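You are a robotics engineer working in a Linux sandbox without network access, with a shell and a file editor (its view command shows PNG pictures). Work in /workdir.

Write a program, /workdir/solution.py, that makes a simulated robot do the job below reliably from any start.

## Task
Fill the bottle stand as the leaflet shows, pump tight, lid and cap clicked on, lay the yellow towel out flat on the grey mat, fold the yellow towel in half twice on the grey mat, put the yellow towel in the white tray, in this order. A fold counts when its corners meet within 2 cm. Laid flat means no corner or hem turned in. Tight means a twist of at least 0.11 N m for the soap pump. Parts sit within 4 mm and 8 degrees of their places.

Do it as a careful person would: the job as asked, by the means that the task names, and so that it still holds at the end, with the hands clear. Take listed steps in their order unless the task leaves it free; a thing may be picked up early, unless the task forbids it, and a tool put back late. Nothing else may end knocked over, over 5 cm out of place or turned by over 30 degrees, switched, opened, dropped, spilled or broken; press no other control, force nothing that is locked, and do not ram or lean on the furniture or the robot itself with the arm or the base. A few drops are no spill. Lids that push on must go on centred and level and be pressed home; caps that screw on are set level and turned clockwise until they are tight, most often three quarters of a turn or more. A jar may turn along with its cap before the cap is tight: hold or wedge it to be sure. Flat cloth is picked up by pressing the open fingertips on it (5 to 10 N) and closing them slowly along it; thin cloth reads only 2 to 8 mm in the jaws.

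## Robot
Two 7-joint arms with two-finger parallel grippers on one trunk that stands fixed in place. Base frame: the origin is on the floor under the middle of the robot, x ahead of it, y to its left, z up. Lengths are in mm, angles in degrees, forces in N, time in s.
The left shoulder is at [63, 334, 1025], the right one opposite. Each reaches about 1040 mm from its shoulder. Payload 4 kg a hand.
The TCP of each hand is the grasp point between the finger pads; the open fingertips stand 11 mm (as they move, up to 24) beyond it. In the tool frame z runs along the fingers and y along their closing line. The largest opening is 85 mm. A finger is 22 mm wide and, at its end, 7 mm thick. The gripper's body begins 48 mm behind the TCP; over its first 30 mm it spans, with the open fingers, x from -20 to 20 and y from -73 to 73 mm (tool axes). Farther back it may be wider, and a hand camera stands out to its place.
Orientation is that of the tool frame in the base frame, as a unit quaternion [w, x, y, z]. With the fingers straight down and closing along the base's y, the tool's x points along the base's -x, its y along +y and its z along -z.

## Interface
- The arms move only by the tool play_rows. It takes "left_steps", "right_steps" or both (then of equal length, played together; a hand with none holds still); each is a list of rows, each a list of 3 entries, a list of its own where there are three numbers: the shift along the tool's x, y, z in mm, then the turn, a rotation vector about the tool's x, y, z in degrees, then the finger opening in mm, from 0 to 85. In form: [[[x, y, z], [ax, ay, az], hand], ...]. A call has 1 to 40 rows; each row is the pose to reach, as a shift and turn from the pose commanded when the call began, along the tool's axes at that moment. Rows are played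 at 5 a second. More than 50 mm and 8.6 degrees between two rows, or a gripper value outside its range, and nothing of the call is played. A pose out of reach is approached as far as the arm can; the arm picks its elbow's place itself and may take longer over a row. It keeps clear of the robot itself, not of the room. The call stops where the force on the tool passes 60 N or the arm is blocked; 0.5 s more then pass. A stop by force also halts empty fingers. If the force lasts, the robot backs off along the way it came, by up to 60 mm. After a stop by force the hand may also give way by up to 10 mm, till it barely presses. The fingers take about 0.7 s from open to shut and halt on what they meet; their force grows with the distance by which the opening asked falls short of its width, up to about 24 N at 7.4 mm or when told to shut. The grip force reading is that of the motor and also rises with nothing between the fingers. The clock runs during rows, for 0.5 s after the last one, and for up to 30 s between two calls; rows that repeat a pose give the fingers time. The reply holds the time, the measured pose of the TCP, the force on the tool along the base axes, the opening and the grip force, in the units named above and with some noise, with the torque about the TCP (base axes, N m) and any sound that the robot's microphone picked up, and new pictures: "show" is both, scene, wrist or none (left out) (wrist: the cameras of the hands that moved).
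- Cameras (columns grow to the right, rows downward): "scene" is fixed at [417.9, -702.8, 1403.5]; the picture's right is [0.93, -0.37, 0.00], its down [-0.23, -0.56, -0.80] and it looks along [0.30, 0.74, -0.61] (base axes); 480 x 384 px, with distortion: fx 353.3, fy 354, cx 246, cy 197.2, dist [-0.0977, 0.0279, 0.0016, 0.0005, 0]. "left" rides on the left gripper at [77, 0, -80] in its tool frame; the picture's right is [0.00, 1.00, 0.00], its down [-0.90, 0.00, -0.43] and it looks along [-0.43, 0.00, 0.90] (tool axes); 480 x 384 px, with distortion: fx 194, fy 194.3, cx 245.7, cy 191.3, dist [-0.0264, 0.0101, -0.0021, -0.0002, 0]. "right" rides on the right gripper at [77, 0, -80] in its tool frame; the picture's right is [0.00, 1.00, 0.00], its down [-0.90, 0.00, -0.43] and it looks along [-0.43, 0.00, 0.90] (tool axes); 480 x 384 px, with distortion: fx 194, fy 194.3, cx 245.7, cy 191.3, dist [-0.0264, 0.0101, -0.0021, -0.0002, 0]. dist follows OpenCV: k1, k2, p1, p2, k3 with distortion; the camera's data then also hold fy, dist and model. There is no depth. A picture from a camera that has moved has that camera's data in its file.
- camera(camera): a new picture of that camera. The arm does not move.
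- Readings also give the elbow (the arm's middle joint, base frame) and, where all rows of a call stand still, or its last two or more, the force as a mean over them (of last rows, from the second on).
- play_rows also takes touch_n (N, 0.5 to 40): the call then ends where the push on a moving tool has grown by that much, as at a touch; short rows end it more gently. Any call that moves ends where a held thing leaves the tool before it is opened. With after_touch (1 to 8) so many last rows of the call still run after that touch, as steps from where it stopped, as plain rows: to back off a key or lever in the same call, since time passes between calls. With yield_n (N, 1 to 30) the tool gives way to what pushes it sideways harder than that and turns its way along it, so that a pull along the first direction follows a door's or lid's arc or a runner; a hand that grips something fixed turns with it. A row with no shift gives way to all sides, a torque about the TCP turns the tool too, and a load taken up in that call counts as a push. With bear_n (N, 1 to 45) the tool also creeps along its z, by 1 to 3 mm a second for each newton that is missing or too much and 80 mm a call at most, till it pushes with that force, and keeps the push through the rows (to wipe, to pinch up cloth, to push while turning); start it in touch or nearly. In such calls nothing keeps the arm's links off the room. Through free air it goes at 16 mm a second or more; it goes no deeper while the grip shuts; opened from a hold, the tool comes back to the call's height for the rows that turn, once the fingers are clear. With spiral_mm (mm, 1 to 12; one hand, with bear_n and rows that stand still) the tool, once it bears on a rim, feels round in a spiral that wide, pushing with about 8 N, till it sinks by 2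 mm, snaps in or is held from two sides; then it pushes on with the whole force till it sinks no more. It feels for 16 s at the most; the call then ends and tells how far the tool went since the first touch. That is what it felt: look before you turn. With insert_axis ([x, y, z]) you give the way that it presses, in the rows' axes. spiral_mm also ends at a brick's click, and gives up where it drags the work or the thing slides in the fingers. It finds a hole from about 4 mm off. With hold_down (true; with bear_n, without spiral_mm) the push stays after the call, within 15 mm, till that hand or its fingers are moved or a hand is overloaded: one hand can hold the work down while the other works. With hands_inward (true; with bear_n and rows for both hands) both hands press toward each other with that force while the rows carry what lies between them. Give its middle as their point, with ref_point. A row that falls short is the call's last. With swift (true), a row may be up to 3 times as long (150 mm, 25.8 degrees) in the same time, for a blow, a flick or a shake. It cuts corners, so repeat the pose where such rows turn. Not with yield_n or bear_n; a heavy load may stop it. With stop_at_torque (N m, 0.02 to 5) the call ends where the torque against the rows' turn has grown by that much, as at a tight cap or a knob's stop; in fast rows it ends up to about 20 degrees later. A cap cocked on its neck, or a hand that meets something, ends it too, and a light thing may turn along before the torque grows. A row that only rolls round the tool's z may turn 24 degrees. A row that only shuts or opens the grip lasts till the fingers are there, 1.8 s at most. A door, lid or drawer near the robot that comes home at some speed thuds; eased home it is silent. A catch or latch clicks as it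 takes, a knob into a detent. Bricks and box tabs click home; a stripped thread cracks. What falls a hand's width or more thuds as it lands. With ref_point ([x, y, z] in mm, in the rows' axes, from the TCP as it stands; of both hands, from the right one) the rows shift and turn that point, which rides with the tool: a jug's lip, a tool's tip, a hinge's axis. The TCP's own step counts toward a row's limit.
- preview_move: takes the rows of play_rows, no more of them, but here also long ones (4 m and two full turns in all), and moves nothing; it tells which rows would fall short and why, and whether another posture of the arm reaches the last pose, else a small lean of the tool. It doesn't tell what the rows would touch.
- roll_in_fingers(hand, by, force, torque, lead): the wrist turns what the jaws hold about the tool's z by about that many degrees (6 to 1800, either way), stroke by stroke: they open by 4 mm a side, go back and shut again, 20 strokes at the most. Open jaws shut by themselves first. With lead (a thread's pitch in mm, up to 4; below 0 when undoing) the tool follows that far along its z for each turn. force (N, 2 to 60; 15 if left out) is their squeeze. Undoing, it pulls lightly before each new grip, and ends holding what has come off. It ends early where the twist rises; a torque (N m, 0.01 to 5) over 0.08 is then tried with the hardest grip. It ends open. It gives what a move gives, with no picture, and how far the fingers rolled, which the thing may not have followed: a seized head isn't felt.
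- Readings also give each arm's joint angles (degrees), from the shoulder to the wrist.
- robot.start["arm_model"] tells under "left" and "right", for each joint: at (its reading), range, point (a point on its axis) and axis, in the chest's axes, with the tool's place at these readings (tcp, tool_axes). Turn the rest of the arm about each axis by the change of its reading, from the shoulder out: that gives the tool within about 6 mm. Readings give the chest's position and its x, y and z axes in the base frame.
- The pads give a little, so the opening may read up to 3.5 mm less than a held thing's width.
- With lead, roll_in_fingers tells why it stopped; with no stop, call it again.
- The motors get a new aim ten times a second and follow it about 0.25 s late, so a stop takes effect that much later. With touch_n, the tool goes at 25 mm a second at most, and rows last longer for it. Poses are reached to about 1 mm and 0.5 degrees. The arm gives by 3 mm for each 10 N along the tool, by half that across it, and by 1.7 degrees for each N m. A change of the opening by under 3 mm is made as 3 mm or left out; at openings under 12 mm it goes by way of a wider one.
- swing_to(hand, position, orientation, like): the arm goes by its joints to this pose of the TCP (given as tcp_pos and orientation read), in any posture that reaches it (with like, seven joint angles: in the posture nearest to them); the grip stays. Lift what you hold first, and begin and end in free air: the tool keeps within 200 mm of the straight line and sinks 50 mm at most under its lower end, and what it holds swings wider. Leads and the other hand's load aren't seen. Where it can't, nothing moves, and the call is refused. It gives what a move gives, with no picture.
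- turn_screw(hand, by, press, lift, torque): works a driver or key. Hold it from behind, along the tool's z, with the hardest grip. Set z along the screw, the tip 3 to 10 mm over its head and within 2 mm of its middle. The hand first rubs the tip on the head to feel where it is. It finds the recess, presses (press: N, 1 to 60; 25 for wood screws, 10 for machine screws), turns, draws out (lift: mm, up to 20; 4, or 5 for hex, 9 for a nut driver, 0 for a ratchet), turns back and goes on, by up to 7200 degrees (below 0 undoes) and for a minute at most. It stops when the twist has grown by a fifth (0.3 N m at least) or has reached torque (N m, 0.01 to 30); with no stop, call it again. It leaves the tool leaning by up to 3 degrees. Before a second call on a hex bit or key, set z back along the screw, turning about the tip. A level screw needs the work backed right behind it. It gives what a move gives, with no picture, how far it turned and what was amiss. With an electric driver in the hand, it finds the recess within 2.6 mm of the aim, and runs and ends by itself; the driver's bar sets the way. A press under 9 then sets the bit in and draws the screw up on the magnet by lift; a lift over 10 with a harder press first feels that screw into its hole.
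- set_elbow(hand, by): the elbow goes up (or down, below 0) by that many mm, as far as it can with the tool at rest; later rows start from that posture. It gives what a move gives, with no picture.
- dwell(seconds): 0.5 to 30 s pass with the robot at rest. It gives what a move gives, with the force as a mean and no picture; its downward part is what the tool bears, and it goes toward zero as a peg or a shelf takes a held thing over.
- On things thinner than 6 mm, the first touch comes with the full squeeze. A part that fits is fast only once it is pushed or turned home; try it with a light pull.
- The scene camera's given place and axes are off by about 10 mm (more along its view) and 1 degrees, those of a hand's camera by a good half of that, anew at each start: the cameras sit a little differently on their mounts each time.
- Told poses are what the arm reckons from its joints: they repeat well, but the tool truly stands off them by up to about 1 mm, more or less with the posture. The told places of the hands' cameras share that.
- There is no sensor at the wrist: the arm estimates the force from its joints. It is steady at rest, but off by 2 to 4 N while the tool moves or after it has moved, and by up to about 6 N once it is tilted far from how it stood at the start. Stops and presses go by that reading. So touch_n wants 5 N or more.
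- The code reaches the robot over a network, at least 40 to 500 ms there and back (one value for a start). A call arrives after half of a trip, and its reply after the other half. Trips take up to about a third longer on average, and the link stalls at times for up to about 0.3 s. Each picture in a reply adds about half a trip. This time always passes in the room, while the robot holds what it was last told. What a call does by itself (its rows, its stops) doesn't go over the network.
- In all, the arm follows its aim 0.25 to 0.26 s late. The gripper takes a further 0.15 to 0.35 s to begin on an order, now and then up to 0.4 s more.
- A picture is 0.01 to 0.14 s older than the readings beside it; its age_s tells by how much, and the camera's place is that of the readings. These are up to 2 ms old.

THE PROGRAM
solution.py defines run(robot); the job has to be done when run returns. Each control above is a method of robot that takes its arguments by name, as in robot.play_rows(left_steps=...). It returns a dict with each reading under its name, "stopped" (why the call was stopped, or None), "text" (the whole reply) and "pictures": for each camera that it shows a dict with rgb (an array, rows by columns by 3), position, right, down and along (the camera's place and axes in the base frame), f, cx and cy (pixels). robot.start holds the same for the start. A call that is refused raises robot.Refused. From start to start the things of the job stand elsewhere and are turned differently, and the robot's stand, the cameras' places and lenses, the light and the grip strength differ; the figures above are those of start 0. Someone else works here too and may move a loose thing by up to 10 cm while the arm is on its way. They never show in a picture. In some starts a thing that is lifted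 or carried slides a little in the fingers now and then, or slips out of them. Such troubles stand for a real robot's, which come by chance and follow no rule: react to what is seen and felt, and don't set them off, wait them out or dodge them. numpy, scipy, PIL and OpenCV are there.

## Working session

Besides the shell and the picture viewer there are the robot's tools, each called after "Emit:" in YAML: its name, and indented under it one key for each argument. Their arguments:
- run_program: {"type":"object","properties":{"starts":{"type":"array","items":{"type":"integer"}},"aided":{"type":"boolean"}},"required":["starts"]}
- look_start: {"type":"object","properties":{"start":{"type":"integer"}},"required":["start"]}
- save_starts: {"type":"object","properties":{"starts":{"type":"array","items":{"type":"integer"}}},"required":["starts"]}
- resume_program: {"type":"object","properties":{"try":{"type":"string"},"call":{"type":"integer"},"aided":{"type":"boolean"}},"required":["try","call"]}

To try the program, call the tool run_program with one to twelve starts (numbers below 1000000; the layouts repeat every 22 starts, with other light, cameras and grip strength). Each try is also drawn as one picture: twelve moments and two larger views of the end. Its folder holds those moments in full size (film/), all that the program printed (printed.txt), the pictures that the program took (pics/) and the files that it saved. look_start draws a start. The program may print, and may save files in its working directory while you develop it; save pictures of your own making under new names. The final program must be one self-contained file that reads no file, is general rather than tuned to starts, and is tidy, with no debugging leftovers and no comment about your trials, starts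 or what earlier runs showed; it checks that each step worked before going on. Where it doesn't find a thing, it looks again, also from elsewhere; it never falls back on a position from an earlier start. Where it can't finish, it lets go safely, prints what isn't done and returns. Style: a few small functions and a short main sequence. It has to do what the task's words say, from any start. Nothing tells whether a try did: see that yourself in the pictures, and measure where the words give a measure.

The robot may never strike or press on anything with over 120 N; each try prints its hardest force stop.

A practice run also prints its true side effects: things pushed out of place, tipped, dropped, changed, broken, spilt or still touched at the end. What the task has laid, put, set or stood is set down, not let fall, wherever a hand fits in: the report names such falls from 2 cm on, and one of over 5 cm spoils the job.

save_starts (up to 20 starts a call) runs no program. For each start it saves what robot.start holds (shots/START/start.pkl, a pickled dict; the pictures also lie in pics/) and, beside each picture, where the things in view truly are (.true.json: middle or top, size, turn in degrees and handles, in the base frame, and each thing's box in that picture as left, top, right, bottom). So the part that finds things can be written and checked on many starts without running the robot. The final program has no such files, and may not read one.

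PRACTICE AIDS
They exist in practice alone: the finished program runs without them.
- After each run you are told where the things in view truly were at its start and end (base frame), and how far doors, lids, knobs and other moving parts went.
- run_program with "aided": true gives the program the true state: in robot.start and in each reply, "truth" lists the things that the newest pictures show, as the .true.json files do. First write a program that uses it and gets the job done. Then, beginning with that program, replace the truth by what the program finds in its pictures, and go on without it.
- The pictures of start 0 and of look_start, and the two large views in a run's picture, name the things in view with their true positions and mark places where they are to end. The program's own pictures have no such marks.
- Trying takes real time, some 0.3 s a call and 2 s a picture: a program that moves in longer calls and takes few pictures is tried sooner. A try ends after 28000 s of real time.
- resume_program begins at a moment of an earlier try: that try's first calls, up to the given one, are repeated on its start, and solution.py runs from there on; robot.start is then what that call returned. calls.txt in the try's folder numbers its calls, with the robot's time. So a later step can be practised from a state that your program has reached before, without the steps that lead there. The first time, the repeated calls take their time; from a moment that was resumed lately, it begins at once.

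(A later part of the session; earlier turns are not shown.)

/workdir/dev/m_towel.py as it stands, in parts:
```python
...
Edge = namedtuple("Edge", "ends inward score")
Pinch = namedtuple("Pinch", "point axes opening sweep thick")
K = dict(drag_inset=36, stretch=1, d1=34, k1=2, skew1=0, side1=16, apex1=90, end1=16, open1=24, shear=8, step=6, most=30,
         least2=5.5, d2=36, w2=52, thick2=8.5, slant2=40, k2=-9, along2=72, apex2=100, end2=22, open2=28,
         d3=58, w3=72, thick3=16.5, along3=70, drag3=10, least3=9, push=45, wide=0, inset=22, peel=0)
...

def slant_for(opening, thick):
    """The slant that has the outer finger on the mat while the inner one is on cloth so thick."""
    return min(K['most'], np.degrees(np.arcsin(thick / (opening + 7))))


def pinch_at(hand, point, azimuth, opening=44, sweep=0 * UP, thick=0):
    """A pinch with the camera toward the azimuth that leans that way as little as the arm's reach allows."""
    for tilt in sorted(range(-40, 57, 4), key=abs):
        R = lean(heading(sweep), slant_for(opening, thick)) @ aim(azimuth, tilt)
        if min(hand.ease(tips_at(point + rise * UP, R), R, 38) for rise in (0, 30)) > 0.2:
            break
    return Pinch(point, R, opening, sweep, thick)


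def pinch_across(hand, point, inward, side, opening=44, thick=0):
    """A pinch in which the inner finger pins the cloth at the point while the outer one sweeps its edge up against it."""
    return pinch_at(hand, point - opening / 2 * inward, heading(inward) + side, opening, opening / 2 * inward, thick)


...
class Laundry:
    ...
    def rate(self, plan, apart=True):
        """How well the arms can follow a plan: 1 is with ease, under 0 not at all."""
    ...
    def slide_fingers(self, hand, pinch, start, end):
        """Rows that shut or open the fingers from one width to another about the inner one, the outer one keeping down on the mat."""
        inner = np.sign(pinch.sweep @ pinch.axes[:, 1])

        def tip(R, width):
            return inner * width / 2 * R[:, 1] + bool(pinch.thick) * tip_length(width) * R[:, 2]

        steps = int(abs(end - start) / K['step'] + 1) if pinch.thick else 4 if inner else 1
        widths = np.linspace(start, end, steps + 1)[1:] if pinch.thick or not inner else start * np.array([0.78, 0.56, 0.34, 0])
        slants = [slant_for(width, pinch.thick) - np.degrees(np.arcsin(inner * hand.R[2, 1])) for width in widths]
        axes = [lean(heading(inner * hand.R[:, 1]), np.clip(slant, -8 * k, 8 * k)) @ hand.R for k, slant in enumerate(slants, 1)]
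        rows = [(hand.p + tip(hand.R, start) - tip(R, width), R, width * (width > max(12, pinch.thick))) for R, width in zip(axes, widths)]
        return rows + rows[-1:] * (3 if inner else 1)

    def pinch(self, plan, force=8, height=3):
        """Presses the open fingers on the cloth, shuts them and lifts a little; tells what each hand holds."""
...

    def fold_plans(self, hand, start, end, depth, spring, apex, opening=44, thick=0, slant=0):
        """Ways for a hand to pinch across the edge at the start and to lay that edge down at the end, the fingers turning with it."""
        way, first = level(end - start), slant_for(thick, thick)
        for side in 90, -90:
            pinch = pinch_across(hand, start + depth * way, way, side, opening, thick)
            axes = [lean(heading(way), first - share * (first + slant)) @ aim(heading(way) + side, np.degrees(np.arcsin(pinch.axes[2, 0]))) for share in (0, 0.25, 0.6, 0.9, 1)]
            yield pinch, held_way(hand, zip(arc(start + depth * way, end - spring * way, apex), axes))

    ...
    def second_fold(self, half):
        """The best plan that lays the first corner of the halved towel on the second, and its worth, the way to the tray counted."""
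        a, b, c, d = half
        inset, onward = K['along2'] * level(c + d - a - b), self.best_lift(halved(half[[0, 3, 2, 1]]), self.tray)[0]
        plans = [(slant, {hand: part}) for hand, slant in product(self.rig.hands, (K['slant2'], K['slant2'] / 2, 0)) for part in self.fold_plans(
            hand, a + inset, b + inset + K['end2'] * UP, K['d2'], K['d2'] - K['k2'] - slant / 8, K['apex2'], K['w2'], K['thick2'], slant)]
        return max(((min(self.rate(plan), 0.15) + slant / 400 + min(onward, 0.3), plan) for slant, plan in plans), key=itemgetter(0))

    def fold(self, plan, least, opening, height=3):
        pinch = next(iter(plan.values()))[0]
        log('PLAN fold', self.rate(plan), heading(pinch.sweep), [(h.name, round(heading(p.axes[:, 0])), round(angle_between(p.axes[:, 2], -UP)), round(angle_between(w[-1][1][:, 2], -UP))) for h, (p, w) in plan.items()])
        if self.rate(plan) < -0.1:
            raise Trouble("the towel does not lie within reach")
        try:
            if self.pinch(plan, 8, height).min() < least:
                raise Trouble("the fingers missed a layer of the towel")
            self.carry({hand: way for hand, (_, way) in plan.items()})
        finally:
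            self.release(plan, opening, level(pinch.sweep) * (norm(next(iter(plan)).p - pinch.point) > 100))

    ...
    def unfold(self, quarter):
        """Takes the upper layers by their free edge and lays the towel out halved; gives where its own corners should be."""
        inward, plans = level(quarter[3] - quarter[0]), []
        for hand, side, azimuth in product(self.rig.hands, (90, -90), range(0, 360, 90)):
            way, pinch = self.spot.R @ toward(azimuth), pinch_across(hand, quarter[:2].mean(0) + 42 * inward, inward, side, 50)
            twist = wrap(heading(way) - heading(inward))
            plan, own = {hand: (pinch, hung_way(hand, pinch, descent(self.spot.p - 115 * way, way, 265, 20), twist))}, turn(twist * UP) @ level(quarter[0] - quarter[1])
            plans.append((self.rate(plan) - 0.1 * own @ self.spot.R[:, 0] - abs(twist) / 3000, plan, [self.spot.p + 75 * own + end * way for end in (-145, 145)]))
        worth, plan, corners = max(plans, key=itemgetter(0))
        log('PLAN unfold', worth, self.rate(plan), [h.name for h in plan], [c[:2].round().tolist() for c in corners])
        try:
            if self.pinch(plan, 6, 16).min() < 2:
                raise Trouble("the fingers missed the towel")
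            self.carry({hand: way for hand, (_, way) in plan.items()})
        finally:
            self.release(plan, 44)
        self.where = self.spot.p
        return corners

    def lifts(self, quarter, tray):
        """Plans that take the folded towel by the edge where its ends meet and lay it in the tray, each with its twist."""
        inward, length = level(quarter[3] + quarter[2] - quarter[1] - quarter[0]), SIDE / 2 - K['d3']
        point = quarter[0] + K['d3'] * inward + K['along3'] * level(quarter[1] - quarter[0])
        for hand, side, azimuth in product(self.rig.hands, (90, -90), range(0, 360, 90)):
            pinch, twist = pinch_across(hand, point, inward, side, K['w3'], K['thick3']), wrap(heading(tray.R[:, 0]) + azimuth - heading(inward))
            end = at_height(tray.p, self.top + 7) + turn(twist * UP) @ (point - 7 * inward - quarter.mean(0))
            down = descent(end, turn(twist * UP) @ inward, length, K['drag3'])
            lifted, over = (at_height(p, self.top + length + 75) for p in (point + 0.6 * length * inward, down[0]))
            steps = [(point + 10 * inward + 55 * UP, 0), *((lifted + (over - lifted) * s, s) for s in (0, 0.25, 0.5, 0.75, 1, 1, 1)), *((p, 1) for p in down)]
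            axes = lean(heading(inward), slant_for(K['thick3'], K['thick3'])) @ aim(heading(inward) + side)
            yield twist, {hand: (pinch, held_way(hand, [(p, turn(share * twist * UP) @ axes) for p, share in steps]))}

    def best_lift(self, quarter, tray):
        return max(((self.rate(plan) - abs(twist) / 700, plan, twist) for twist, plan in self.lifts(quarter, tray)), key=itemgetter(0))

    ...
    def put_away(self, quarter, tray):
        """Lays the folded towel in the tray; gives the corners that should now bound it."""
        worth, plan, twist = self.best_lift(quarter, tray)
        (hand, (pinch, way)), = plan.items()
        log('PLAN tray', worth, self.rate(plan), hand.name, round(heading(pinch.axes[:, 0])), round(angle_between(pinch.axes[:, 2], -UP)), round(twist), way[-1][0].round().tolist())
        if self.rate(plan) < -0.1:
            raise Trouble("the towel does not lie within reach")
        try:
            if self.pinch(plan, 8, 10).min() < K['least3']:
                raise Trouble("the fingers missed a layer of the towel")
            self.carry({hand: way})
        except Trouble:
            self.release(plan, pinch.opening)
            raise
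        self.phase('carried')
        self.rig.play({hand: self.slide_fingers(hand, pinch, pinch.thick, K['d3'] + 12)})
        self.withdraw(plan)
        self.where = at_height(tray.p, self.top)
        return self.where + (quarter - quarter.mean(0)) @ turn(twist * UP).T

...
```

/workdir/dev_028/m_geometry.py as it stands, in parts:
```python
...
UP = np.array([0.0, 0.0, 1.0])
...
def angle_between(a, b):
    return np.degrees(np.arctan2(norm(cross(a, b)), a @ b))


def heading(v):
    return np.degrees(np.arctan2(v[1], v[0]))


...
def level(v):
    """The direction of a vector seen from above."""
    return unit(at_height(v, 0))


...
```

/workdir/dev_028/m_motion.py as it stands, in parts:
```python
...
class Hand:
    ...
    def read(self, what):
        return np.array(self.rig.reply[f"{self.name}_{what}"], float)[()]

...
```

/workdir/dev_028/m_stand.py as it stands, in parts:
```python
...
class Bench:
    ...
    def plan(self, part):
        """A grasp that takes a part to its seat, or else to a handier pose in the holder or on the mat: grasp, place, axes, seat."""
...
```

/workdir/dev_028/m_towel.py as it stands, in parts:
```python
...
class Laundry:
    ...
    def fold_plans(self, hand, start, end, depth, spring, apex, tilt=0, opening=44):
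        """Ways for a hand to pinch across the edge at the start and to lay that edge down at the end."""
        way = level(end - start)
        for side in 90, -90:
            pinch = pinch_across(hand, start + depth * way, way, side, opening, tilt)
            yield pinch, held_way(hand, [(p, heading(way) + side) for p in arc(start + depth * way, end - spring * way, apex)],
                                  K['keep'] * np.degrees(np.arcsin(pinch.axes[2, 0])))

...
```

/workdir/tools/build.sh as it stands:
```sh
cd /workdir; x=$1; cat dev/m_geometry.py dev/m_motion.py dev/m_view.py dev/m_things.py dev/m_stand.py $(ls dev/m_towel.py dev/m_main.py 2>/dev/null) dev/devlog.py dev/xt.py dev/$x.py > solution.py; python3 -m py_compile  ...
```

```bash
cd /workdir; python3 - <<'E'
s=open('dev/m_towel.py').read()
def cut(s,a,b,new):
    i=s.index(a); j=s.index(b,i); return s[:i]+new+s[j:]
s=s.replace('"point axes opening sweep thick")','"point axes opening sweep thick most")')
s=s.replace("def slant_for(opening, thick):","def slant_for(opening, thick, most):").replace("min(K['most'], np","min(most, np")
s=s.replace("sweep=0 * UP, thick=0):","sweep=0 * UP, thick=0, most=0):").replace("slant_for(opening, thick)) @","slant_for(opening, thick, most)) @").replace("Pinch(point, R, opening, sweep, thick)","Pinch(point, R, opening, sweep, thick, most)")
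s=s.replace("opening=44, thick=0):","opening=44, thick=0, most=0):").replace("opening / 2 * inward, thick)","opening / 2 * inward, thick, most)")
s=s.replace("slant_for(width, pinch.thick) -","slant_for(width, pinch.thick, pinch.most) -")
s=s.replace("opening=44, thick=0, slant=0):","opening=44, thick=0, first=0, slant=0):").replace("way, first = level(end - start), slant_for(thick, thick)","way = level(end - start)").replace("way, side, opening, thick)","way, side, opening, thick, first)")
s=cut(s,"        plans = [(slant, {hand: part})","    def fold(self",'''        plans = [(first + slant / 2, {hand: part}) for hand, first, slant in product(self.rig.hands, (30, 21, 13), (K['slant2'], K['slant2'] / 2, 0)) for part in self.fold_plans(
            hand, a + inset, b + inset + K['end2'] * UP, K['d2'], K['d2'] - K['k2'] - slant / 8, K['apex2'], K['w2'], K['thick2'], first, slant)]
        return max(((min(self.rate(plan), 0.1) + slant / 300 + min(onward, 0.3), plan) for slant, plan in plans), key=itemgetter(0))

''')
s=s.replace("for hand, side, azimuth in product(self.rig.hands, (90, -90), range(0, 360, 90)):\n            pinch, twist = pinch_across(hand, point, inward, side, K['w3'], K['thick3'])","for hand, side, azimuth, most in product(self.rig.hands, (90, -90), range(0, 360, 90), (30, 20)):\n            pinch, twist = pinch_across(hand, point, inward, side, K['w3'], K['thick3'], most)")
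s=s.replace("slant_for(K['thick3'], K['thick3'])","most")
s=s.replace("(self.rate(plan) - abs(twist) / 700, plan, twist)","(min(self.rate(plan), 0.15) - abs(twist) / 2000 + next(iter(plan.values()))[0].most / 200, plan, twist)").replace("min(onward, 0.3)","onward / 2")
s=s.replace("round(angle_between(p.axes[:, 2], -UP)), round(angle_between(w[-1]","round(angle_between(p.axes[:, 2], -UP)), p.most, round(angle_between(w[-1]")
s=s.replace("hand.name, round(heading(pinch.axes[:, 0])), round(angle_between(pinch.axes[:, 2], -UP)), round(twist)","hand.name, round(heading(pinch.axes[:, 0])), round(angle_between(pinch.axes[:, 2], -UP)), pinch.most, round(twist)")
open('dev/m_towel.py','w').write(s)
E
sh tools/build.sh x18; python3 tools/plantest.py | grep -v "  w "
```

```text
1887 solution.py
START 0 [ 632. -280.  740.] -87.0
    PLAN fold 0.336 -1.5693548047489851 [('left', 88, 0, 0, 8), ('right', 88, 0, 0, 16)]
       [('left', [811.0, 212.0, 787.0], 8), ('right', [808.0, -62.0, 787.0], 16)]
    PLAN fold 0.23287431190818253 -90.0 [('left', 0, 8, 30, 42)]
       [('left', [767.0, -43.0, 793.0], 42)]
    12.6 s [[846.0, -76.0], [700.0, -76.0], [700.0, 80.0], [846.0, 80.0]]
    PLAN tray 0.2985 0.26205134086576026 left 173 34 30 3 [631.0, -301.0, 783.0]
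       [('left', [631.0, -301.0, 783.0], 34)]
[[709.0, -354.0], [563.0, -362.0], [555.0, -206.0], [701.0, -198.0]]
    PLAN tray 0.21280539265926968 0.06430539265926967 right 3 12 30 -3 [698.0, 31.0, 779.0]
       [('right', [698.0, 31.0, 779.0], 30)]
START 18 [ 182. -719.  740.] -138.0
    PLAN fold 0.0328336127720667 -133.53119928561418 [('left', -44, 12, 0, 31), ('right', -44, 0, 0, 0)]
       [('left', [316.0, -492.0, 788.0], 31), ('right', [500.0, -682.0, 787.0], 0)]
    PLAN fold 0.2886302814181638 -44.99999999999999 [('right', 42, 22, 21, 28)]
       [('right', [511.0, -636.0, 793.0], 28)]
    12.8 s [[484.0, -711.0], [594.0, -600.0], [491.0, -497.0], [380.0, -607.0]]
    PLAN tray 0.2985 0.27999999999999997 right -135 12 30 -3 [199.0, -750.0, 779.0]
       [('right', [199.0, -750.0, 779.0], 30)]
[[173.0, -825.0], [289.0, -721.0], [191.0, -613.0], [75.0, -717.0]]
    PLAN tray 0.2985 0.17277620236585617 right -138 12 30 3 [489.0, -543.0, 779.0]
       [('right', [489.0, -543.0, 779.0], 30)]
START 5 [ 626. -435.  740.] -91.0
    PLAN fold 0.3360000000000001 1.5693548047489851 [('left', -88, 0, 0, 16), ('right', 92, 0, 0, 10)]
       [('left', [808.0, 42.0, 787.0], 16), ('right', [810.0, -232.0, 787.0], 10)]
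    PLAN fold 0.2334370616319925 90.0 [('right', 0, 8, 30, 42)]
       [('right', [768.0, 24.0, 793.0], 42)]
    14.1 s [[846.0, 56.0], [700.0, 56.0], [700.0, -100.0], [846.0, -100.0]]
    PLAN tray 0.1906072010451239 0.04110720104512392 right 6 30 30 -1 [630.0, -396.0, 779.0]
       [('right', [630.0, -396.0, 779.0], 30)]
[[700.0, -358.0], [554.0, -356.0], [552.0, -512.0], [698.0, -514.0]]
    PLAN tray 0.17353613012781094 0.07403613012781095 right -1 12 20 1 [700.0, -95.0, 781.0]
       [('right', [700.0, -95.0, 781.0], 19)]
```

```bash
cd /workdir; python3 - <<'E'
s=open('dev/m_towel.py').read()
s=s.replace("(min(self.rate(plan), 0.1) + slant / 300 + onward / 2, plan)","(self.rate(plan) * (slant / 50) ** 2 + onward / 2, plan)")
s=s.replace("(min(self.rate(plan), 0.15) - abs(twist) / 2000 + next(iter(plan.values()))[0].most / 200, plan, twist)","(self.rate(plan) * (next(iter(plan.values()))[0].most / 30) ** 2 * (1 - abs(twist) / 400), plan, twist)")
open('dev/m_towel.py','w').write(s)
E
sh tools/build.sh x18; python3 tools/plantest.py | grep -v "  w " | grep PLAN
```

```text
1887 solution.py
    PLAN fold 0.336 -1.5693548047489851 [('left', 88, 0, 0, 8), ('right', 88, 0, 0, 16)]
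    PLAN fold 0.23287431190818253 -90.0 [('left', 0, 8, 30, 42)]
    PLAN tray 0.27790000000000004 0.28 right -2 14 30 3 [637.0, -319.0, 779.0]
    PLAN tray 0.06382310221432515 0.06430539265926967 right 3 12 30 -3 [698.0, 31.0, 779.0]
    PLAN fold 0.0328336127720667 -133.53119928561418 [('left', -44, 12, 0, 31), ('right', -44, 0, 0, 0)]
    PLAN fold 0.2886302814181638 -44.99999999999999 [('right', 42, 22, 21, 28)]
    PLAN tray 0.2779 0.27999999999999997 right -135 12 30 -3 [199.0, -750.0, 779.0]
    PLAN tray 0.17148038084811223 0.17277620236585617 right -138 12 30 3 [489.0, -543.0, 779.0]
    PLAN fold 0.3360000000000001 1.5693548047489851 [('left', -88, 0, 0, 16), ('right', 92, 0, 0, 10)]
    PLAN fold 0.2334370616319925 90.0 [('right', 0, 8, 30, 42)]
    PLAN tray 0.04100443304251111 0.04110720104512392 right 6 30 30 -1 [630.0, -396.0, 779.0]
    PLAN tray 0.0496759158292843 0.06430539265926768 right -1 12 30 91 [656.0, -127.0, 779.0]
```

Emit:
run_program:
  starts: [3,10,13,18,21,5,8,16,25,32,35,54]
  aided: true

```text
start 3: the program ran to its end; ended at 327 s after 154 calls; force stops 0; side effects: none; picture: runs/029_start3/film.png
truly, at the start (base frame, mm): soap bottle middle [681.0, 643.0, 791.0], turned 97.0 degrees; freshener jar middle [547.0, 464.0, 767.0], turned 97.0 degrees; gargle bottle middle [639.0, 309.0, 784.0], turned -121.0 degrees; soap pump middle [632.0, 415.0, 752.0], turned -64.0 degrees; vented lid middle [557.0, 321.0, 749.0], turned -113.0 degrees; dosing cap middle [671.0, 530.0, 752.0], turned 136.0 degrees; yellow towel middle [937.0, -196.0, 757.0], its own corners [[906.0, -217.0, 743.0], [943.0, -298.0, 744.0], [1008.0, -88.0, 743.0], [791.0, -118.0, 744.0]], 40% lying open; grey mat top [715.0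, 90.0, 744.0], turned -90.0 degrees; white tray top [637.0, -268.0, 744.0], turned -94.0 degrees; pump holder middle [658.0, 411.0, 791.0], turned -93.0 degrees; white tray middle [637.0, -268.0, 752.0], turned -94.0 degrees; bottle stand middle [760.0, 413.0, 753.0], turned -90.0 degrees
truly, at the end (base frame, mm): soap bottle middle [681.0, 643.0, 791.0], turned 97.0 degrees; freshener jar middle [547.0, 464.0, 767.0], turned 97.0 degrees; gargle bottle middle [639.0, 309.0, 784.0], turned -121.0 degrees; soap pump middle [632.0, 415.0, 752.0], turned -64.0 degrees; vented lid middle [557.0, 321.0, 749.0], turned -113.0 degrees; dosing cap middle [671.0, 530.0, 752.0], turned 136.0 degrees; yellow towel middle [631.0, -263.0, 760.0], its own corners [[687.0, -328.0, 747.0], [660.0, -318.0, 751.0], [698.0, -335.0, 766.0], [686.0, -347.0, 747.0]], 24% lying open; grey mat top [715.0, 90.0, 744.0], turned -90.0 degrees; white tray top [636.0, -261.0, 744.0], turned -93.0 degrees; white tray middle [636.0, -261.0, 752.0], turned -93.0 degrees; pump holder middle [658.0, 411.0, 791.0], turned -93.0 degrees

start 10: the program ran to its end; ended at 327 s after 152 calls; force stops 0; side effects: none; picture: runs/029_start10/film.png
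truly, at the start (base frame, mm): soap bottle middle [694.0, 632.0, 791.0], turned -168.0 degrees; freshener jar middle [594.0, 623.0, 767.0], turned -23.0 degrees; gargle bottle middle [660.0, 328.0, 784.0], turned -90.0 degrees; soap pump middle [653.0, 480.0, 752.0], turned 164.0 degrees; vented lid middle [560.0, 431.0, 749.0], turned -89.0 degrees; dosing cap middle [572.0, 360.0, 752.0], turned 174.0 degrees; yellow towel middle [917.0, -198.0, 759.0], its own corners [[884.0, -223.0, 743.0], [926.0, -299.0, 743.0], [996.0, -85.0, 745.0], [785.0, -95.0, 749.0]], 37% lying open; grey mat top [715.0, 90.0, 744.0], turned -90.0 degrees; white tray top [645.0, -245.0, 744.0], turned -90.0 degrees; white tray middle [645.0, -245.0, 752.0], turned -90.0 degrees; pump holder middle [652.0, 395.0, 791.0], turned -86.0 degrees
truly, at the end (base frame, mm): soap bottle middle [694.0, 632.0, 791.0], turned -168.0 degrees; freshener jar middle [594.0, 623.0, 767.0], turned -23.0 degrees; gargle bottle middle [660.0, 328.0, 784.0], turned -90.0 degrees; soap pump middle [653.0, 480.0, 752.0], turned 164.0 degrees; vented lid middle [560.0, 431.0, 749.0], turned -89.0 degrees; dosing cap middle [572.0, 360.0, 752.0], turned 174.0 degrees; yellow towel middle [698.0, 76.0, 759.0], its own corners [[766.0, 25.0, 751.0], [739.0, 52.0, 747.0], [779.0, 18.0, 759.0], [775.0, 2.0, 748.0]], 26% lying open; grey mat top [715.0, 90.0, 744.0], turned -90.0 degrees; white tray top [645.0, -245.0, 744.0], turned -90.0 degrees; white tray middle [645.0, -245.0, 752.0], turned -90.0 degrees; pump holder middle [652.0, 395.0, 791.0], turned -86.0 degrees; bottle stand middle [760.0, 413.0, 753.0], turned -90.0 degrees

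start 13: the program ran to its end; ended at 202 s after 92 calls; force stops 0; side effects: none; picture: runs/029_start13/film.png
truly, at the start (base frame, mm): soap bottle middle [733.0, 566.0, 791.0], turned 163.0 degrees; freshener jar middle [637.0, 527.0, 767.0], turned -73.0 degrees; gargle bottle middle [529.0, 321.0, 784.0], turned -83.0 degrees; soap pump middle [633.0, 380.0, 752.0], turned 160.0 degrees; vented lid middle [535.0, 403.0, 749.0], turned -63.0 degrees; dosing cap middle [544.0, 491.0, 752.0], turned -68.0 degrees; yellow towel middle [917.0, -174.0, 758.0], its own corners [[895.0, -190.0, 743.0], [928.0, -275.0, 745.0], [980.0, -52.0, 745.0], [783.0, -84.0, 747.0]], 37% lying open; grey mat top [715.0, 90.0, 744.0], turned -90.0 degrees; white tray top [634.0, -249.0, 744.0], turned -87.0 degrees; white tray middle [634.0, -249.0, 752.0], turned -87.0 degrees; pump holder middle [672.0, 355.0, 791.0], turned -96.0 degrees
truly, at the end (base frame, mm): soap bottle middle [733.0, 566.0, 791.0], turned 163.0 degrees; freshener jar middle [637.0, 527.0, 767.0], turned -73.0 degrees; gargle bottle middle [529.0, 321.0, 784.0], turned -83.0 degrees; soap pump middle [633.0, 380.0, 752.0], turned 160.0 degrees; vented lid middle [535.0, 403.0, 749.0], turned -63.0 degrees; dosing cap middle [544.0, 491.0, 752.0], turned -68.0 degrees; yellow towel middle [809.0, 42.0, 756.0], its own corners [[890.0, -44.0, 753.0], [879.0, -47.0, 747.0], [896.0, 132.0, 747.0], [892.0, -33.0, 760.0]], 34% lying open; grey mat top [715.0, 90.0, 744.0], turned -90.0 degrees; white tray top [634.0, -249.0, 744.0], turned -87.0 degrees; white tray middle [634.0, -249.0, 752.0], turned -87.0 degrees; pump holder middle [672.0, 355.0, 791.0], turned -96.0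 degrees; bottle stand middle [760.0, 413.0, 753.0], turned -90.0 degrees

start 18: the program ran to its end; ended at 363 s after 153 calls; force stops 0; side effects: none; picture: runs/029_start18/film.png
truly, at the start (base frame, mm): soap bottle middle [870.0, -208.0, 791.0], turned 21.0 degrees; freshener jar middle [721.0, -88.0, 767.0], turned 125.0 degrees; gargle bottle middle [628.0, -300.0, 784.0], turned -141.0 degrees; soap pump middle [662.0, -124.0, 752.0], turned -132.0 degrees; vented lid middle [548.0, -178.0, 749.0], turned -21.0 degrees; dosing cap middle [583.0, -250.0, 752.0], turned -177.0 degrees; yellow towel middle [468.0, -842.0, 758.0], its own corners [[424.0, -835.0, 743.0], [402.0, -918.0, 743.0], [593.0, -803.0, 743.0], [414.0, -684.0, 749.0]], 41% lying open; grey mat top [499.0, -513.0, 744.0], turned -135.0 degrees; white tray top [182.0, -719.0, 744.0], turned -138.0 degrees; pump holder middle [679.0, -192.0, 791.0], turned -140.0 degrees; white tray middle [182.0, -719.0, 752.0], turned -138.0 degrees
truly, at the end (base frame, mm): soap bottle middle [870.0, -208.0, 791.0], turned 21.0 degrees; freshener jar middle [721.0, -88.0, 767.0], turned 125.0 degrees; gargle bottle middle [628.0, -300.0, 784.0], turned -141.0 degrees; soap pump middle [662.0, -124.0, 752.0], turned -132.0 degrees; vented lid middle [548.0, -178.0, 749.0], turned -21.0 degrees; dosing cap middle [582.0, -249.0, 752.0], turned -178.0 degrees; yellow towel middle [467.0, -509.0, 760.0], its own corners [[442.0, -569.0, 747.0], [446.0, -580.0, 747.0], [465.0, -594.0, 747.0], [466.0, -604.0, 783.0]], 23% lying open; grey mat top [499.0, -513.0, 744.0], turned -135.0 degrees; white tray top [178.0, -715.0, 744.0], turned -138.0 degrees; white tray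 middle [178.0, -715.0, 752.0], turned -138.0 degrees

start 21: the program ran to its end; ended at 271 s after 131 calls; force stops 0; side effects: none; picture: runs/029_start21/film.png
truly, at the start (base frame, mm): soap bottle middle [703.0, -115.0, 791.0], turned 159.0 degrees; freshener jar middle [627.0, -170.0, 767.0], turned -114.0 degrees; gargle bottle middle [905.0, -186.0, 784.0], turned -131.0 degrees; soap pump middle [739.0, -181.0, 752.0], turned 41.0 degrees; vented lid middle [635.0, -296.0, 749.0], turned -168.0 degrees; dosing cap middle [577.0, -244.0, 752.0], turned 150.0 degrees; yellow towel middle [436.0, -889.0, 759.0], its own corners [[386.0, -865.0, 743.0], [368.0, -952.0, 743.0], [582.0, -913.0, 745.0], [446.0, -743.0, 743.0]], 36% lying open; grey mat top [499.0, -513.0, 744.0], turned -135.0 degrees; white tray top [197.0, -708.0, 744.0], turned -137.0 degrees
truly, at the end (base frame, mm): soap bottle middle [703.0, -115.0, 791.0], turned 159.0 degrees; freshener jar middle [627.0, -170.0, 767.0], turned -114.0 degrees; gargle bottle middle [905.0, -186.0, 784.0], turned -131.0 degrees; soap pump middle [739.0, -181.0, 752.0], turned 41.0 degrees; vented lid middle [635.0, -296.0, 749.0], turned -168.0 degrees; dosing cap middle [577.0, -244.0, 752.0], turned 150.0 degrees; yellow towel middle [184.0, -700.0, 759.0], its own corners [[176.0, -801.0, 760.0], [219.0, -748.0, 747.0], [189.0, -808.0, 747.0], [190.0, -814.0, 752.0]], 27% lying open; grey mat top [499.0, -513.0, 744.0], turned -135.0 degrees; white tray top [197.0, -708.0, 744.0], turned -137.0 degrees; white tray middle [197.0, -708.0, 752.0], turned -137.0 degrees

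start 5: the program ran to its end; ended at 249 s after 108 calls; force stops 0; side effects: none; picture: runs/029_start5/film.png
truly, at the start (base frame, mm): soap bottle middle [637.0, 380.0, 791.0], turned 61.0 degrees; freshener jar middle [591.0, 291.0, 767.0], turned -81.0 degrees; gargle bottle middle [621.0, 130.0, 784.0], turned -76.0 degrees; soap pump middle [508.0, 372.0, 752.0], turned 103.0 degrees; vented lid middle [541.0, 189.0, 749.0], turned -83.0 degrees; dosing cap middle [539.0, 113.0, 752.0], turned -142.0 degrees; yellow towel middle [944.0, -442.0, 759.0], its own corners [[912.0, -443.0, 743.0], [939.0, -536.0, 743.0], [1068.0, -354.0, 744.0], [847.0, -320.0, 744.0]], 39% lying open; grey mat top [715.0, -110.0, 744.0], turned -90.0 degrees; white tray top [626.0, -435.0, 744.0], turned -91.0 degrees; pump holder middle [655.0, 210.0, 791.0], turned -90.0 degrees; white tray middle [626.0, -435.0, 752.0], turned -91.0 degrees; bottle stand middle [760.0, 213.0, 753.0], turned -90.0 degrees
truly, at the end (base frame, mm): soap bottle middle [637.0, 380.0, 791.0], turned 61.0 degrees; freshener jar middle [591.0, 291.0, 767.0], turned -81.0 degrees; gargle bottle middle [621.0, 130.0, 784.0], turned -76.0 degrees; soap pump middle [508.0, 372.0, 752.0], turned 103.0 degrees; vented lid middle [541.0, 189.0, 749.0], turned -83.0 degrees; dosing cap middle [539.0, 113.0, 752.0], turned -142.0 degrees; yellow towel middle [782.0, -40.0, 756.0], its own corners [[848.0, 47.0, 776.0], [865.0, -24.0, 765.0], [848.0, 48.0, 751.0], [847.0, 52.0, 758.0]], 32% lying open; grey mat top [715.0, -110.0, 744.0], turned -90.0 degrees; white tray top [626.0, -435.0, 744.0], turned -91.0 degrees; pump holder middle [655.0, 210.0, 791.0], turned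 -90.0 degrees; bottle stand middle [760.0, 213.0, 753.0], turned -90.0 degrees; white tray middle [626.0, -435.0, 752.0], turned -91.0 degrees; leaflet middle [1008.0, 96.0, 873.0], turned -75.0 degrees

start 8: the program ran to its end; ended at 357 s after 153 calls; force stops 0; side effects: none; picture: runs/029_start8/film.png
truly, at the start (base frame, mm): soap bottle middle [655.0, 498.0, 791.0], turned -90.0 degrees; freshener jar middle [569.0, 585.0, 767.0], turned -96.0 degrees; gargle bottle middle [630.0, 341.0, 784.0], turned -102.0 degrees; soap pump middle [487.0, 556.0, 752.0], turned 155.0 degrees; vented lid middle [567.0, 498.0, 749.0], turned -141.0 degrees; dosing cap middle [536.0, 361.0, 752.0], turned -123.0 degrees; yellow towel middle [943.0, -196.0, 760.0], its own corners [[909.0, -218.0, 743.0], [985.0, -288.0, 743.0], [978.0, -51.0, 744.0], [808.0, -168.0, 743.0]], 35% lying open; grey mat top [715.0, 90.0, 744.0], turned -90.0 degrees; white tray top [637.0, -283.0, 744.0], turned -88.0 degrees; white tray middle [637.0, -283.0, 752.0], turned -88.0 degrees
truly, at the end (base frame, mm): soap bottle middle [655.0, 498.0, 791.0], turned -90.0 degrees; freshener jar middle [569.0, 585.0, 767.0], turned -96.0 degrees; gargle bottle middle [630.0, 341.0, 784.0], turned -102.0 degrees; soap pump middle [487.0, 556.0, 752.0], turned 155.0 degrees; vented lid middle [567.0, 498.0, 749.0], turned -141.0 degrees; dosing cap middle [536.0, 361.0, 752.0], turned -123.0 degrees; yellow towel middle [688.0, 75.0, 761.0], its own corners [[760.0, 135.0, 747.0], [771.0, 126.0, 751.0], [775.0, 110.0, 759.0], [733.0, 120.0, 748.0]], 25% lying open; grey mat top [715.0, 90.0, 744.0], turned -90.0 degrees; white tray top [637.0, -283.0,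 744.0], turned -88.0 degrees; white tray middle [637.0, -283.0, 752.0], turned -88.0 degrees; pump holder middle [655.0, 410.0, 791.0], turned -90.0 degrees; bottle stand middle [760.0, 413.0, 753.0], turned -90.0 degrees

start 16: the program ran to its end; ended at 348 s after 155 calls; force stops 0; side effects: none; picture: runs/029_start16/film.png
truly, at the start (base frame, mm): soap bottle middle [646.0, 610.0, 791.0], turned -53.0 degrees; freshener jar middle [560.0, 464.0, 767.0], turned -85.0 degrees; gargle bottle middle [682.0, 491.0, 784.0], turned -82.0 degrees; soap pump middle [649.0, 333.0, 759.0], turned 47.0 degrees; vented lid middle [544.0, 585.0, 749.0], turned -47.0 degrees; dosing cap middle [534.0, 382.0, 752.0], turned -116.0 degrees; yellow towel middle [901.0, -219.0, 758.0], its own corners [[878.0, -246.0, 743.0], [927.0, -320.0, 744.0], [959.0, -92.0, 745.0], [749.0, -146.0, 744.0]], 36% lying open; grey mat top [715.0, 90.0, 744.0], turned -90.0 degrees; white tray top [625.0, -278.0, 744.0], turned -89.0 degrees; pump holder middle [655.0, 410.0, 791.0], turned -90.0 degrees; bottle stand middle [760.0, 413.0, 753.0], turned -90.0 degrees; white tray middle [625.0, -278.0, 752.0], turned -89.0 degrees
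truly, at the end (base frame, mm): soap bottle middle [646.0, 610.0, 791.0], turned -53.0 degrees; freshener jar middle [560.0, 464.0, 767.0], turned -85.0 degrees; gargle bottle middle [682.0, 491.0, 784.0], turned -82.0 degrees; soap pump middle [649.0, 333.0, 759.0], turned 47.0 degrees; vented lid middle [544.0, 585.0, 749.0], turned -47.0 degrees; dosing cap middle [534.0, 382.0, 752.0], turned -116.0 degrees; yellow towel middle [692.0, 78.0, 759.0], its own corners [[748.0, 39.0, 747.0], [749.0, 47.0, 747.0], [759.0, 8.0, 758.0], [754.0, 32.0, 747.0]], 25% lying open; grey mat top [715.0, 90.0, 744.0], turned -90.0 degrees; white tray top [627.0, -285.0, 744.0], turned -89.0 degrees; white tray middle [627.0, -285.0, 752.0], turned -89.0 degrees; pump holder middle [655.0, 410.0, 791.0], turned -90.0 degrees; bottle stand middle [760.0, 413.0, 753.0], turned -90.0 degrees

start 25: the program ran to its end; ended at 331 s after 154 calls; force stops 0; side effects: none; picture: runs/029_start25/film.png
truly, at the start (base frame, mm): soap bottle middle [681.0, 643.0, 791.0], turned 97.0 degrees; freshener jar middle [547.0, 464.0, 767.0], turned 97.0 degrees; gargle bottle middle [639.0, 309.0, 784.0], turned -121.0 degrees; soap pump middle [632.0, 415.0, 752.0], turned -64.0 degrees; vented lid middle [557.0, 321.0, 749.0], turned -113.0 degrees; dosing cap middle [671.0, 530.0, 752.0], turned 136.0 degrees; yellow towel middle [937.0, -196.0, 757.0], its own corners [[906.0, -217.0, 743.0], [943.0, -298.0, 744.0], [1008.0, -88.0, 743.0], [791.0, -118.0, 744.0]], 40% lying open; grey mat top [715.0, 90.0, 744.0], turned -90.0 degrees; white tray top [637.0, -268.0, 744.0], turned -94.0 degrees; white tray middle [637.0, -268.0, 752.0], turned -94.0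 degrees; pump holder middle [658.0, 411.0, 791.0], turned -93.0 degrees; bottle stand middle [760.0, 413.0, 753.0], turned -90.0 degrees
truly, at the end (base frame, mm): soap bottle middle [681.0, 643.0, 791.0], turned 97.0 degrees; freshener jar middle [547.0, 464.0, 767.0], turned 97.0 degrees; gargle bottle middle [639.0, 309.0, 784.0], turned -121.0 degrees; soap pump middle [632.0, 415.0, 752.0], turned -64.0 degrees; vented lid middle [557.0, 321.0, 749.0], turned -113.0 degrees; dosing cap middle [671.0, 530.0, 752.0], turned 136.0 degrees; yellow towel middle [629.0, -285.0, 757.0], its own corners [[674.0, -351.0, 757.0], [661.0, -374.0, 753.0], [697.0, -358.0, 774.0], [690.0, -369.0, 753.0]], 26% lying open; grey mat top [715.0, 90.0, 744.0], turned -90.0 degrees; white tray top [637.0, -268.0, 744.0], turned -94.0 degrees; white tray middle [637.0, -268.0, 752.0], turned -94.0 degrees; pump holder middle [658.0, 411.0, 791.0], turned -93.0 degrees

start 32: the program ran to its end; ended at 316 s after 155 calls; force stops 0; side effects: none; picture: runs/029_start32/film.png
truly, at the start (base frame, mm): soap bottle middle [694.0, 632.0, 791.0], turned -168.0 degrees; freshener jar middle [594.0, 623.0, 767.0], turned -23.0 degrees; gargle bottle middle [660.0, 328.0, 784.0], turned -90.0 degrees; soap pump middle [653.0, 480.0, 752.0], turned 164.0 degrees; vented lid middle [560.0, 431.0, 749.0], turned -89.0 degrees; dosing cap middle [572.0, 360.0, 752.0], turned 174.0 degrees; yellow towel middle [917.0, -198.0, 759.0], its own corners [[884.0, -223.0, 743.0], [926.0, -299.0, 743.0], [996.0, -85.0, 745.0], [785.0, -95.0, 749.0]], 37% lying open; grey mat top [715.0, 90.0, 744.0], turned -90.0 degrees; white tray top [645.0, -245.0,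 744.0], turned -90.0 degrees; white tray middle [645.0, -245.0, 752.0], turned -90.0 degrees; pump holder middle [652.0, 395.0, 791.0], turned -86.0 degrees; bottle stand middle [760.0, 413.0, 753.0], turned -90.0 degrees
truly, at the end (base frame, mm): soap bottle middle [694.0, 632.0, 791.0], turned -168.0 degrees; freshener jar middle [594.0, 623.0, 767.0], turned -23.0 degrees; gargle bottle middle [660.0, 328.0, 784.0], turned -90.0 degrees; soap pump middle [653.0, 480.0, 752.0], turned 164.0 degrees; vented lid middle [560.0, 431.0, 749.0], turned -89.0 degrees; dosing cap middle [572.0, 360.0, 752.0], turned 174.0 degrees; yellow towel middle [772.0, 72.0, 756.0], its own corners [[858.0, 18.0, 751.0], [846.0, 14.0, 747.0], [870.0, 50.0, 754.0], [875.0, 35.0, 747.0]], 29% lying open; grey mat top [715.0, 90.0, 744.0], turned -90.0 degrees; white tray top [645.0, -245.0, 744.0], turned -90.0 degrees; white tray middle [645.0, -245.0, 752.0], turned -90.0 degrees; pump holder middle [652.0, 395.0, 791.0], turned -86.0 degrees; bottle stand middle [760.0, 413.0, 753.0], turned -90.0 degrees

start 35: the program ran to its end; ended at 333 s after 154 calls; force stops 0; side effects: none; picture: runs/029_start35/film.png
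truly, at the start (base frame, mm): soap bottle middle [732.0, 566.0, 791.0], turned 163.0 degrees; freshener jar middle [636.0, 527.0, 767.0], turned -73.0 degrees; gargle bottle middle [529.0, 321.0, 784.0], turned -83.0 degrees; soap pump middle [633.0, 380.0, 752.0], turned 160.0 degrees; vented lid middle [535.0, 403.0, 749.0], turned -63.0 degrees; dosing cap middle [544.0, 491.0, 752.0], turned -68.0 degrees; yellow towel middle [917.0, -173.0, 758.0], its own corners [[895.0, -190.0, 743.0], [928.0, -275.0, 745.0], [980.0, -51.0, 745.0], [783.0, -84.0, 747.0]], 37% lying open; grey mat top [715.0, 90.0, 744.0], turned -90.0 degrees; white tray top [634.0, -249.0, 744.0], turned -87.0 degrees; pump holder middle [672.0, 355.0, 791.0], turned -96.0 degrees; white tray middle [634.0, -249.0, 752.0], turned -87.0 degrees
truly, at the end (base frame, mm): soap bottle middle [732.0, 566.0, 791.0], turned 163.0 degrees; freshener jar middle [636.0, 527.0, 767.0], turned -73.0 degrees; gargle bottle middle [529.0, 321.0, 784.0], turned -83.0 degrees; soap pump middle [633.0, 380.0, 752.0], turned 160.0 degrees; vented lid middle [535.0, 403.0, 749.0], turned -63.0 degrees; dosing cap middle [544.0, 491.0, 752.0], turned -68.0 degrees; yellow towel middle [621.0, -254.0, 758.0], its own corners [[681.0, -315.0, 750.0], [663.0, -334.0, 747.0], [697.0, -317.0, 757.0], [692.0, -331.0, 747.0]], 26% lying open; grey mat top [715.0, 90.0, 744.0], turned -90.0 degrees; white tray top [632.0, -241.0, 744.0], turned -87.0 degrees; white tray middle [632.0, -241.0, 752.0], turned -87.0 degrees; pump holder middle [672.0, 355.0, 791.0], turned -96.0 degrees

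start 54: the program ran to its end; ended at 304 s after 126 calls; force stops 0; side effects: none; picture: runs/029_start54/film.png
truly, at the start (base frame, mm): soap bottle middle [695.0, 632.0, 791.0], turned -168.0 degrees; freshener jar middle [594.0, 623.0, 767.0], turned -24.0 degrees; gargle bottle middle [660.0, 328.0, 784.0], turned -90.0 degrees; soap pump middle [653.0, 480.0, 752.0], turned 164.0 degrees; vented lid middle [560.0, 431.0, 749.0], turned -89.0 degrees; dosing cap middle [572.0, 360.0, 752.0], turned 174.0 degrees; yellow towel middle [917.0, -198.0, 759.0], its own corners [[883.0, -223.0, 743.0], [926.0, -299.0, 743.0], [996.0, -85.0, 745.0], [785.0, -95.0, 749.0]], 37% lying open; grey mat top [715.0, 90.0, 744.0], turned -90.0 degrees; white tray top [645.0, -245.0, 744.0], turned -90.0 degrees; white tray middle [645.0, -245.0, 752.0], turned -90.0 degrees
truly, at the end (base frame, mm): soap bottle middle [695.0, 632.0, 791.0], turned -168.0 degrees; freshener jar middle [594.0, 623.0, 767.0], turned -24.0 degrees; gargle bottle middle [660.0, 328.0, 784.0], turned -90.0 degrees; soap pump middle [653.0, 480.0, 752.0], turned 164.0 degrees; vented lid middle [560.0, 431.0, 749.0], turned -89.0 degrees; dosing cap middle [572.0, 360.0, 752.0], turned 174.0 degrees; yellow towel middle [635.0, -249.0, 758.0], its own corners [[694.0, -308.0, 749.0], [672.0, -339.0, 749.0], [721.0, -300.0, 754.0], [725.0, -317.0, 747.0]], 28% lying open; grey mat top [715.0, 90.0, 744.0], turned -90.0 degrees; white tray top [645.0, -245.0, 744.0], turned -90.0 degrees; white tray middle [645.0, -245.0, 752.0], turned -90.0 degrees; pump holder middle [652.0, 395.0, 791.0], turned -86.0 degrees
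```

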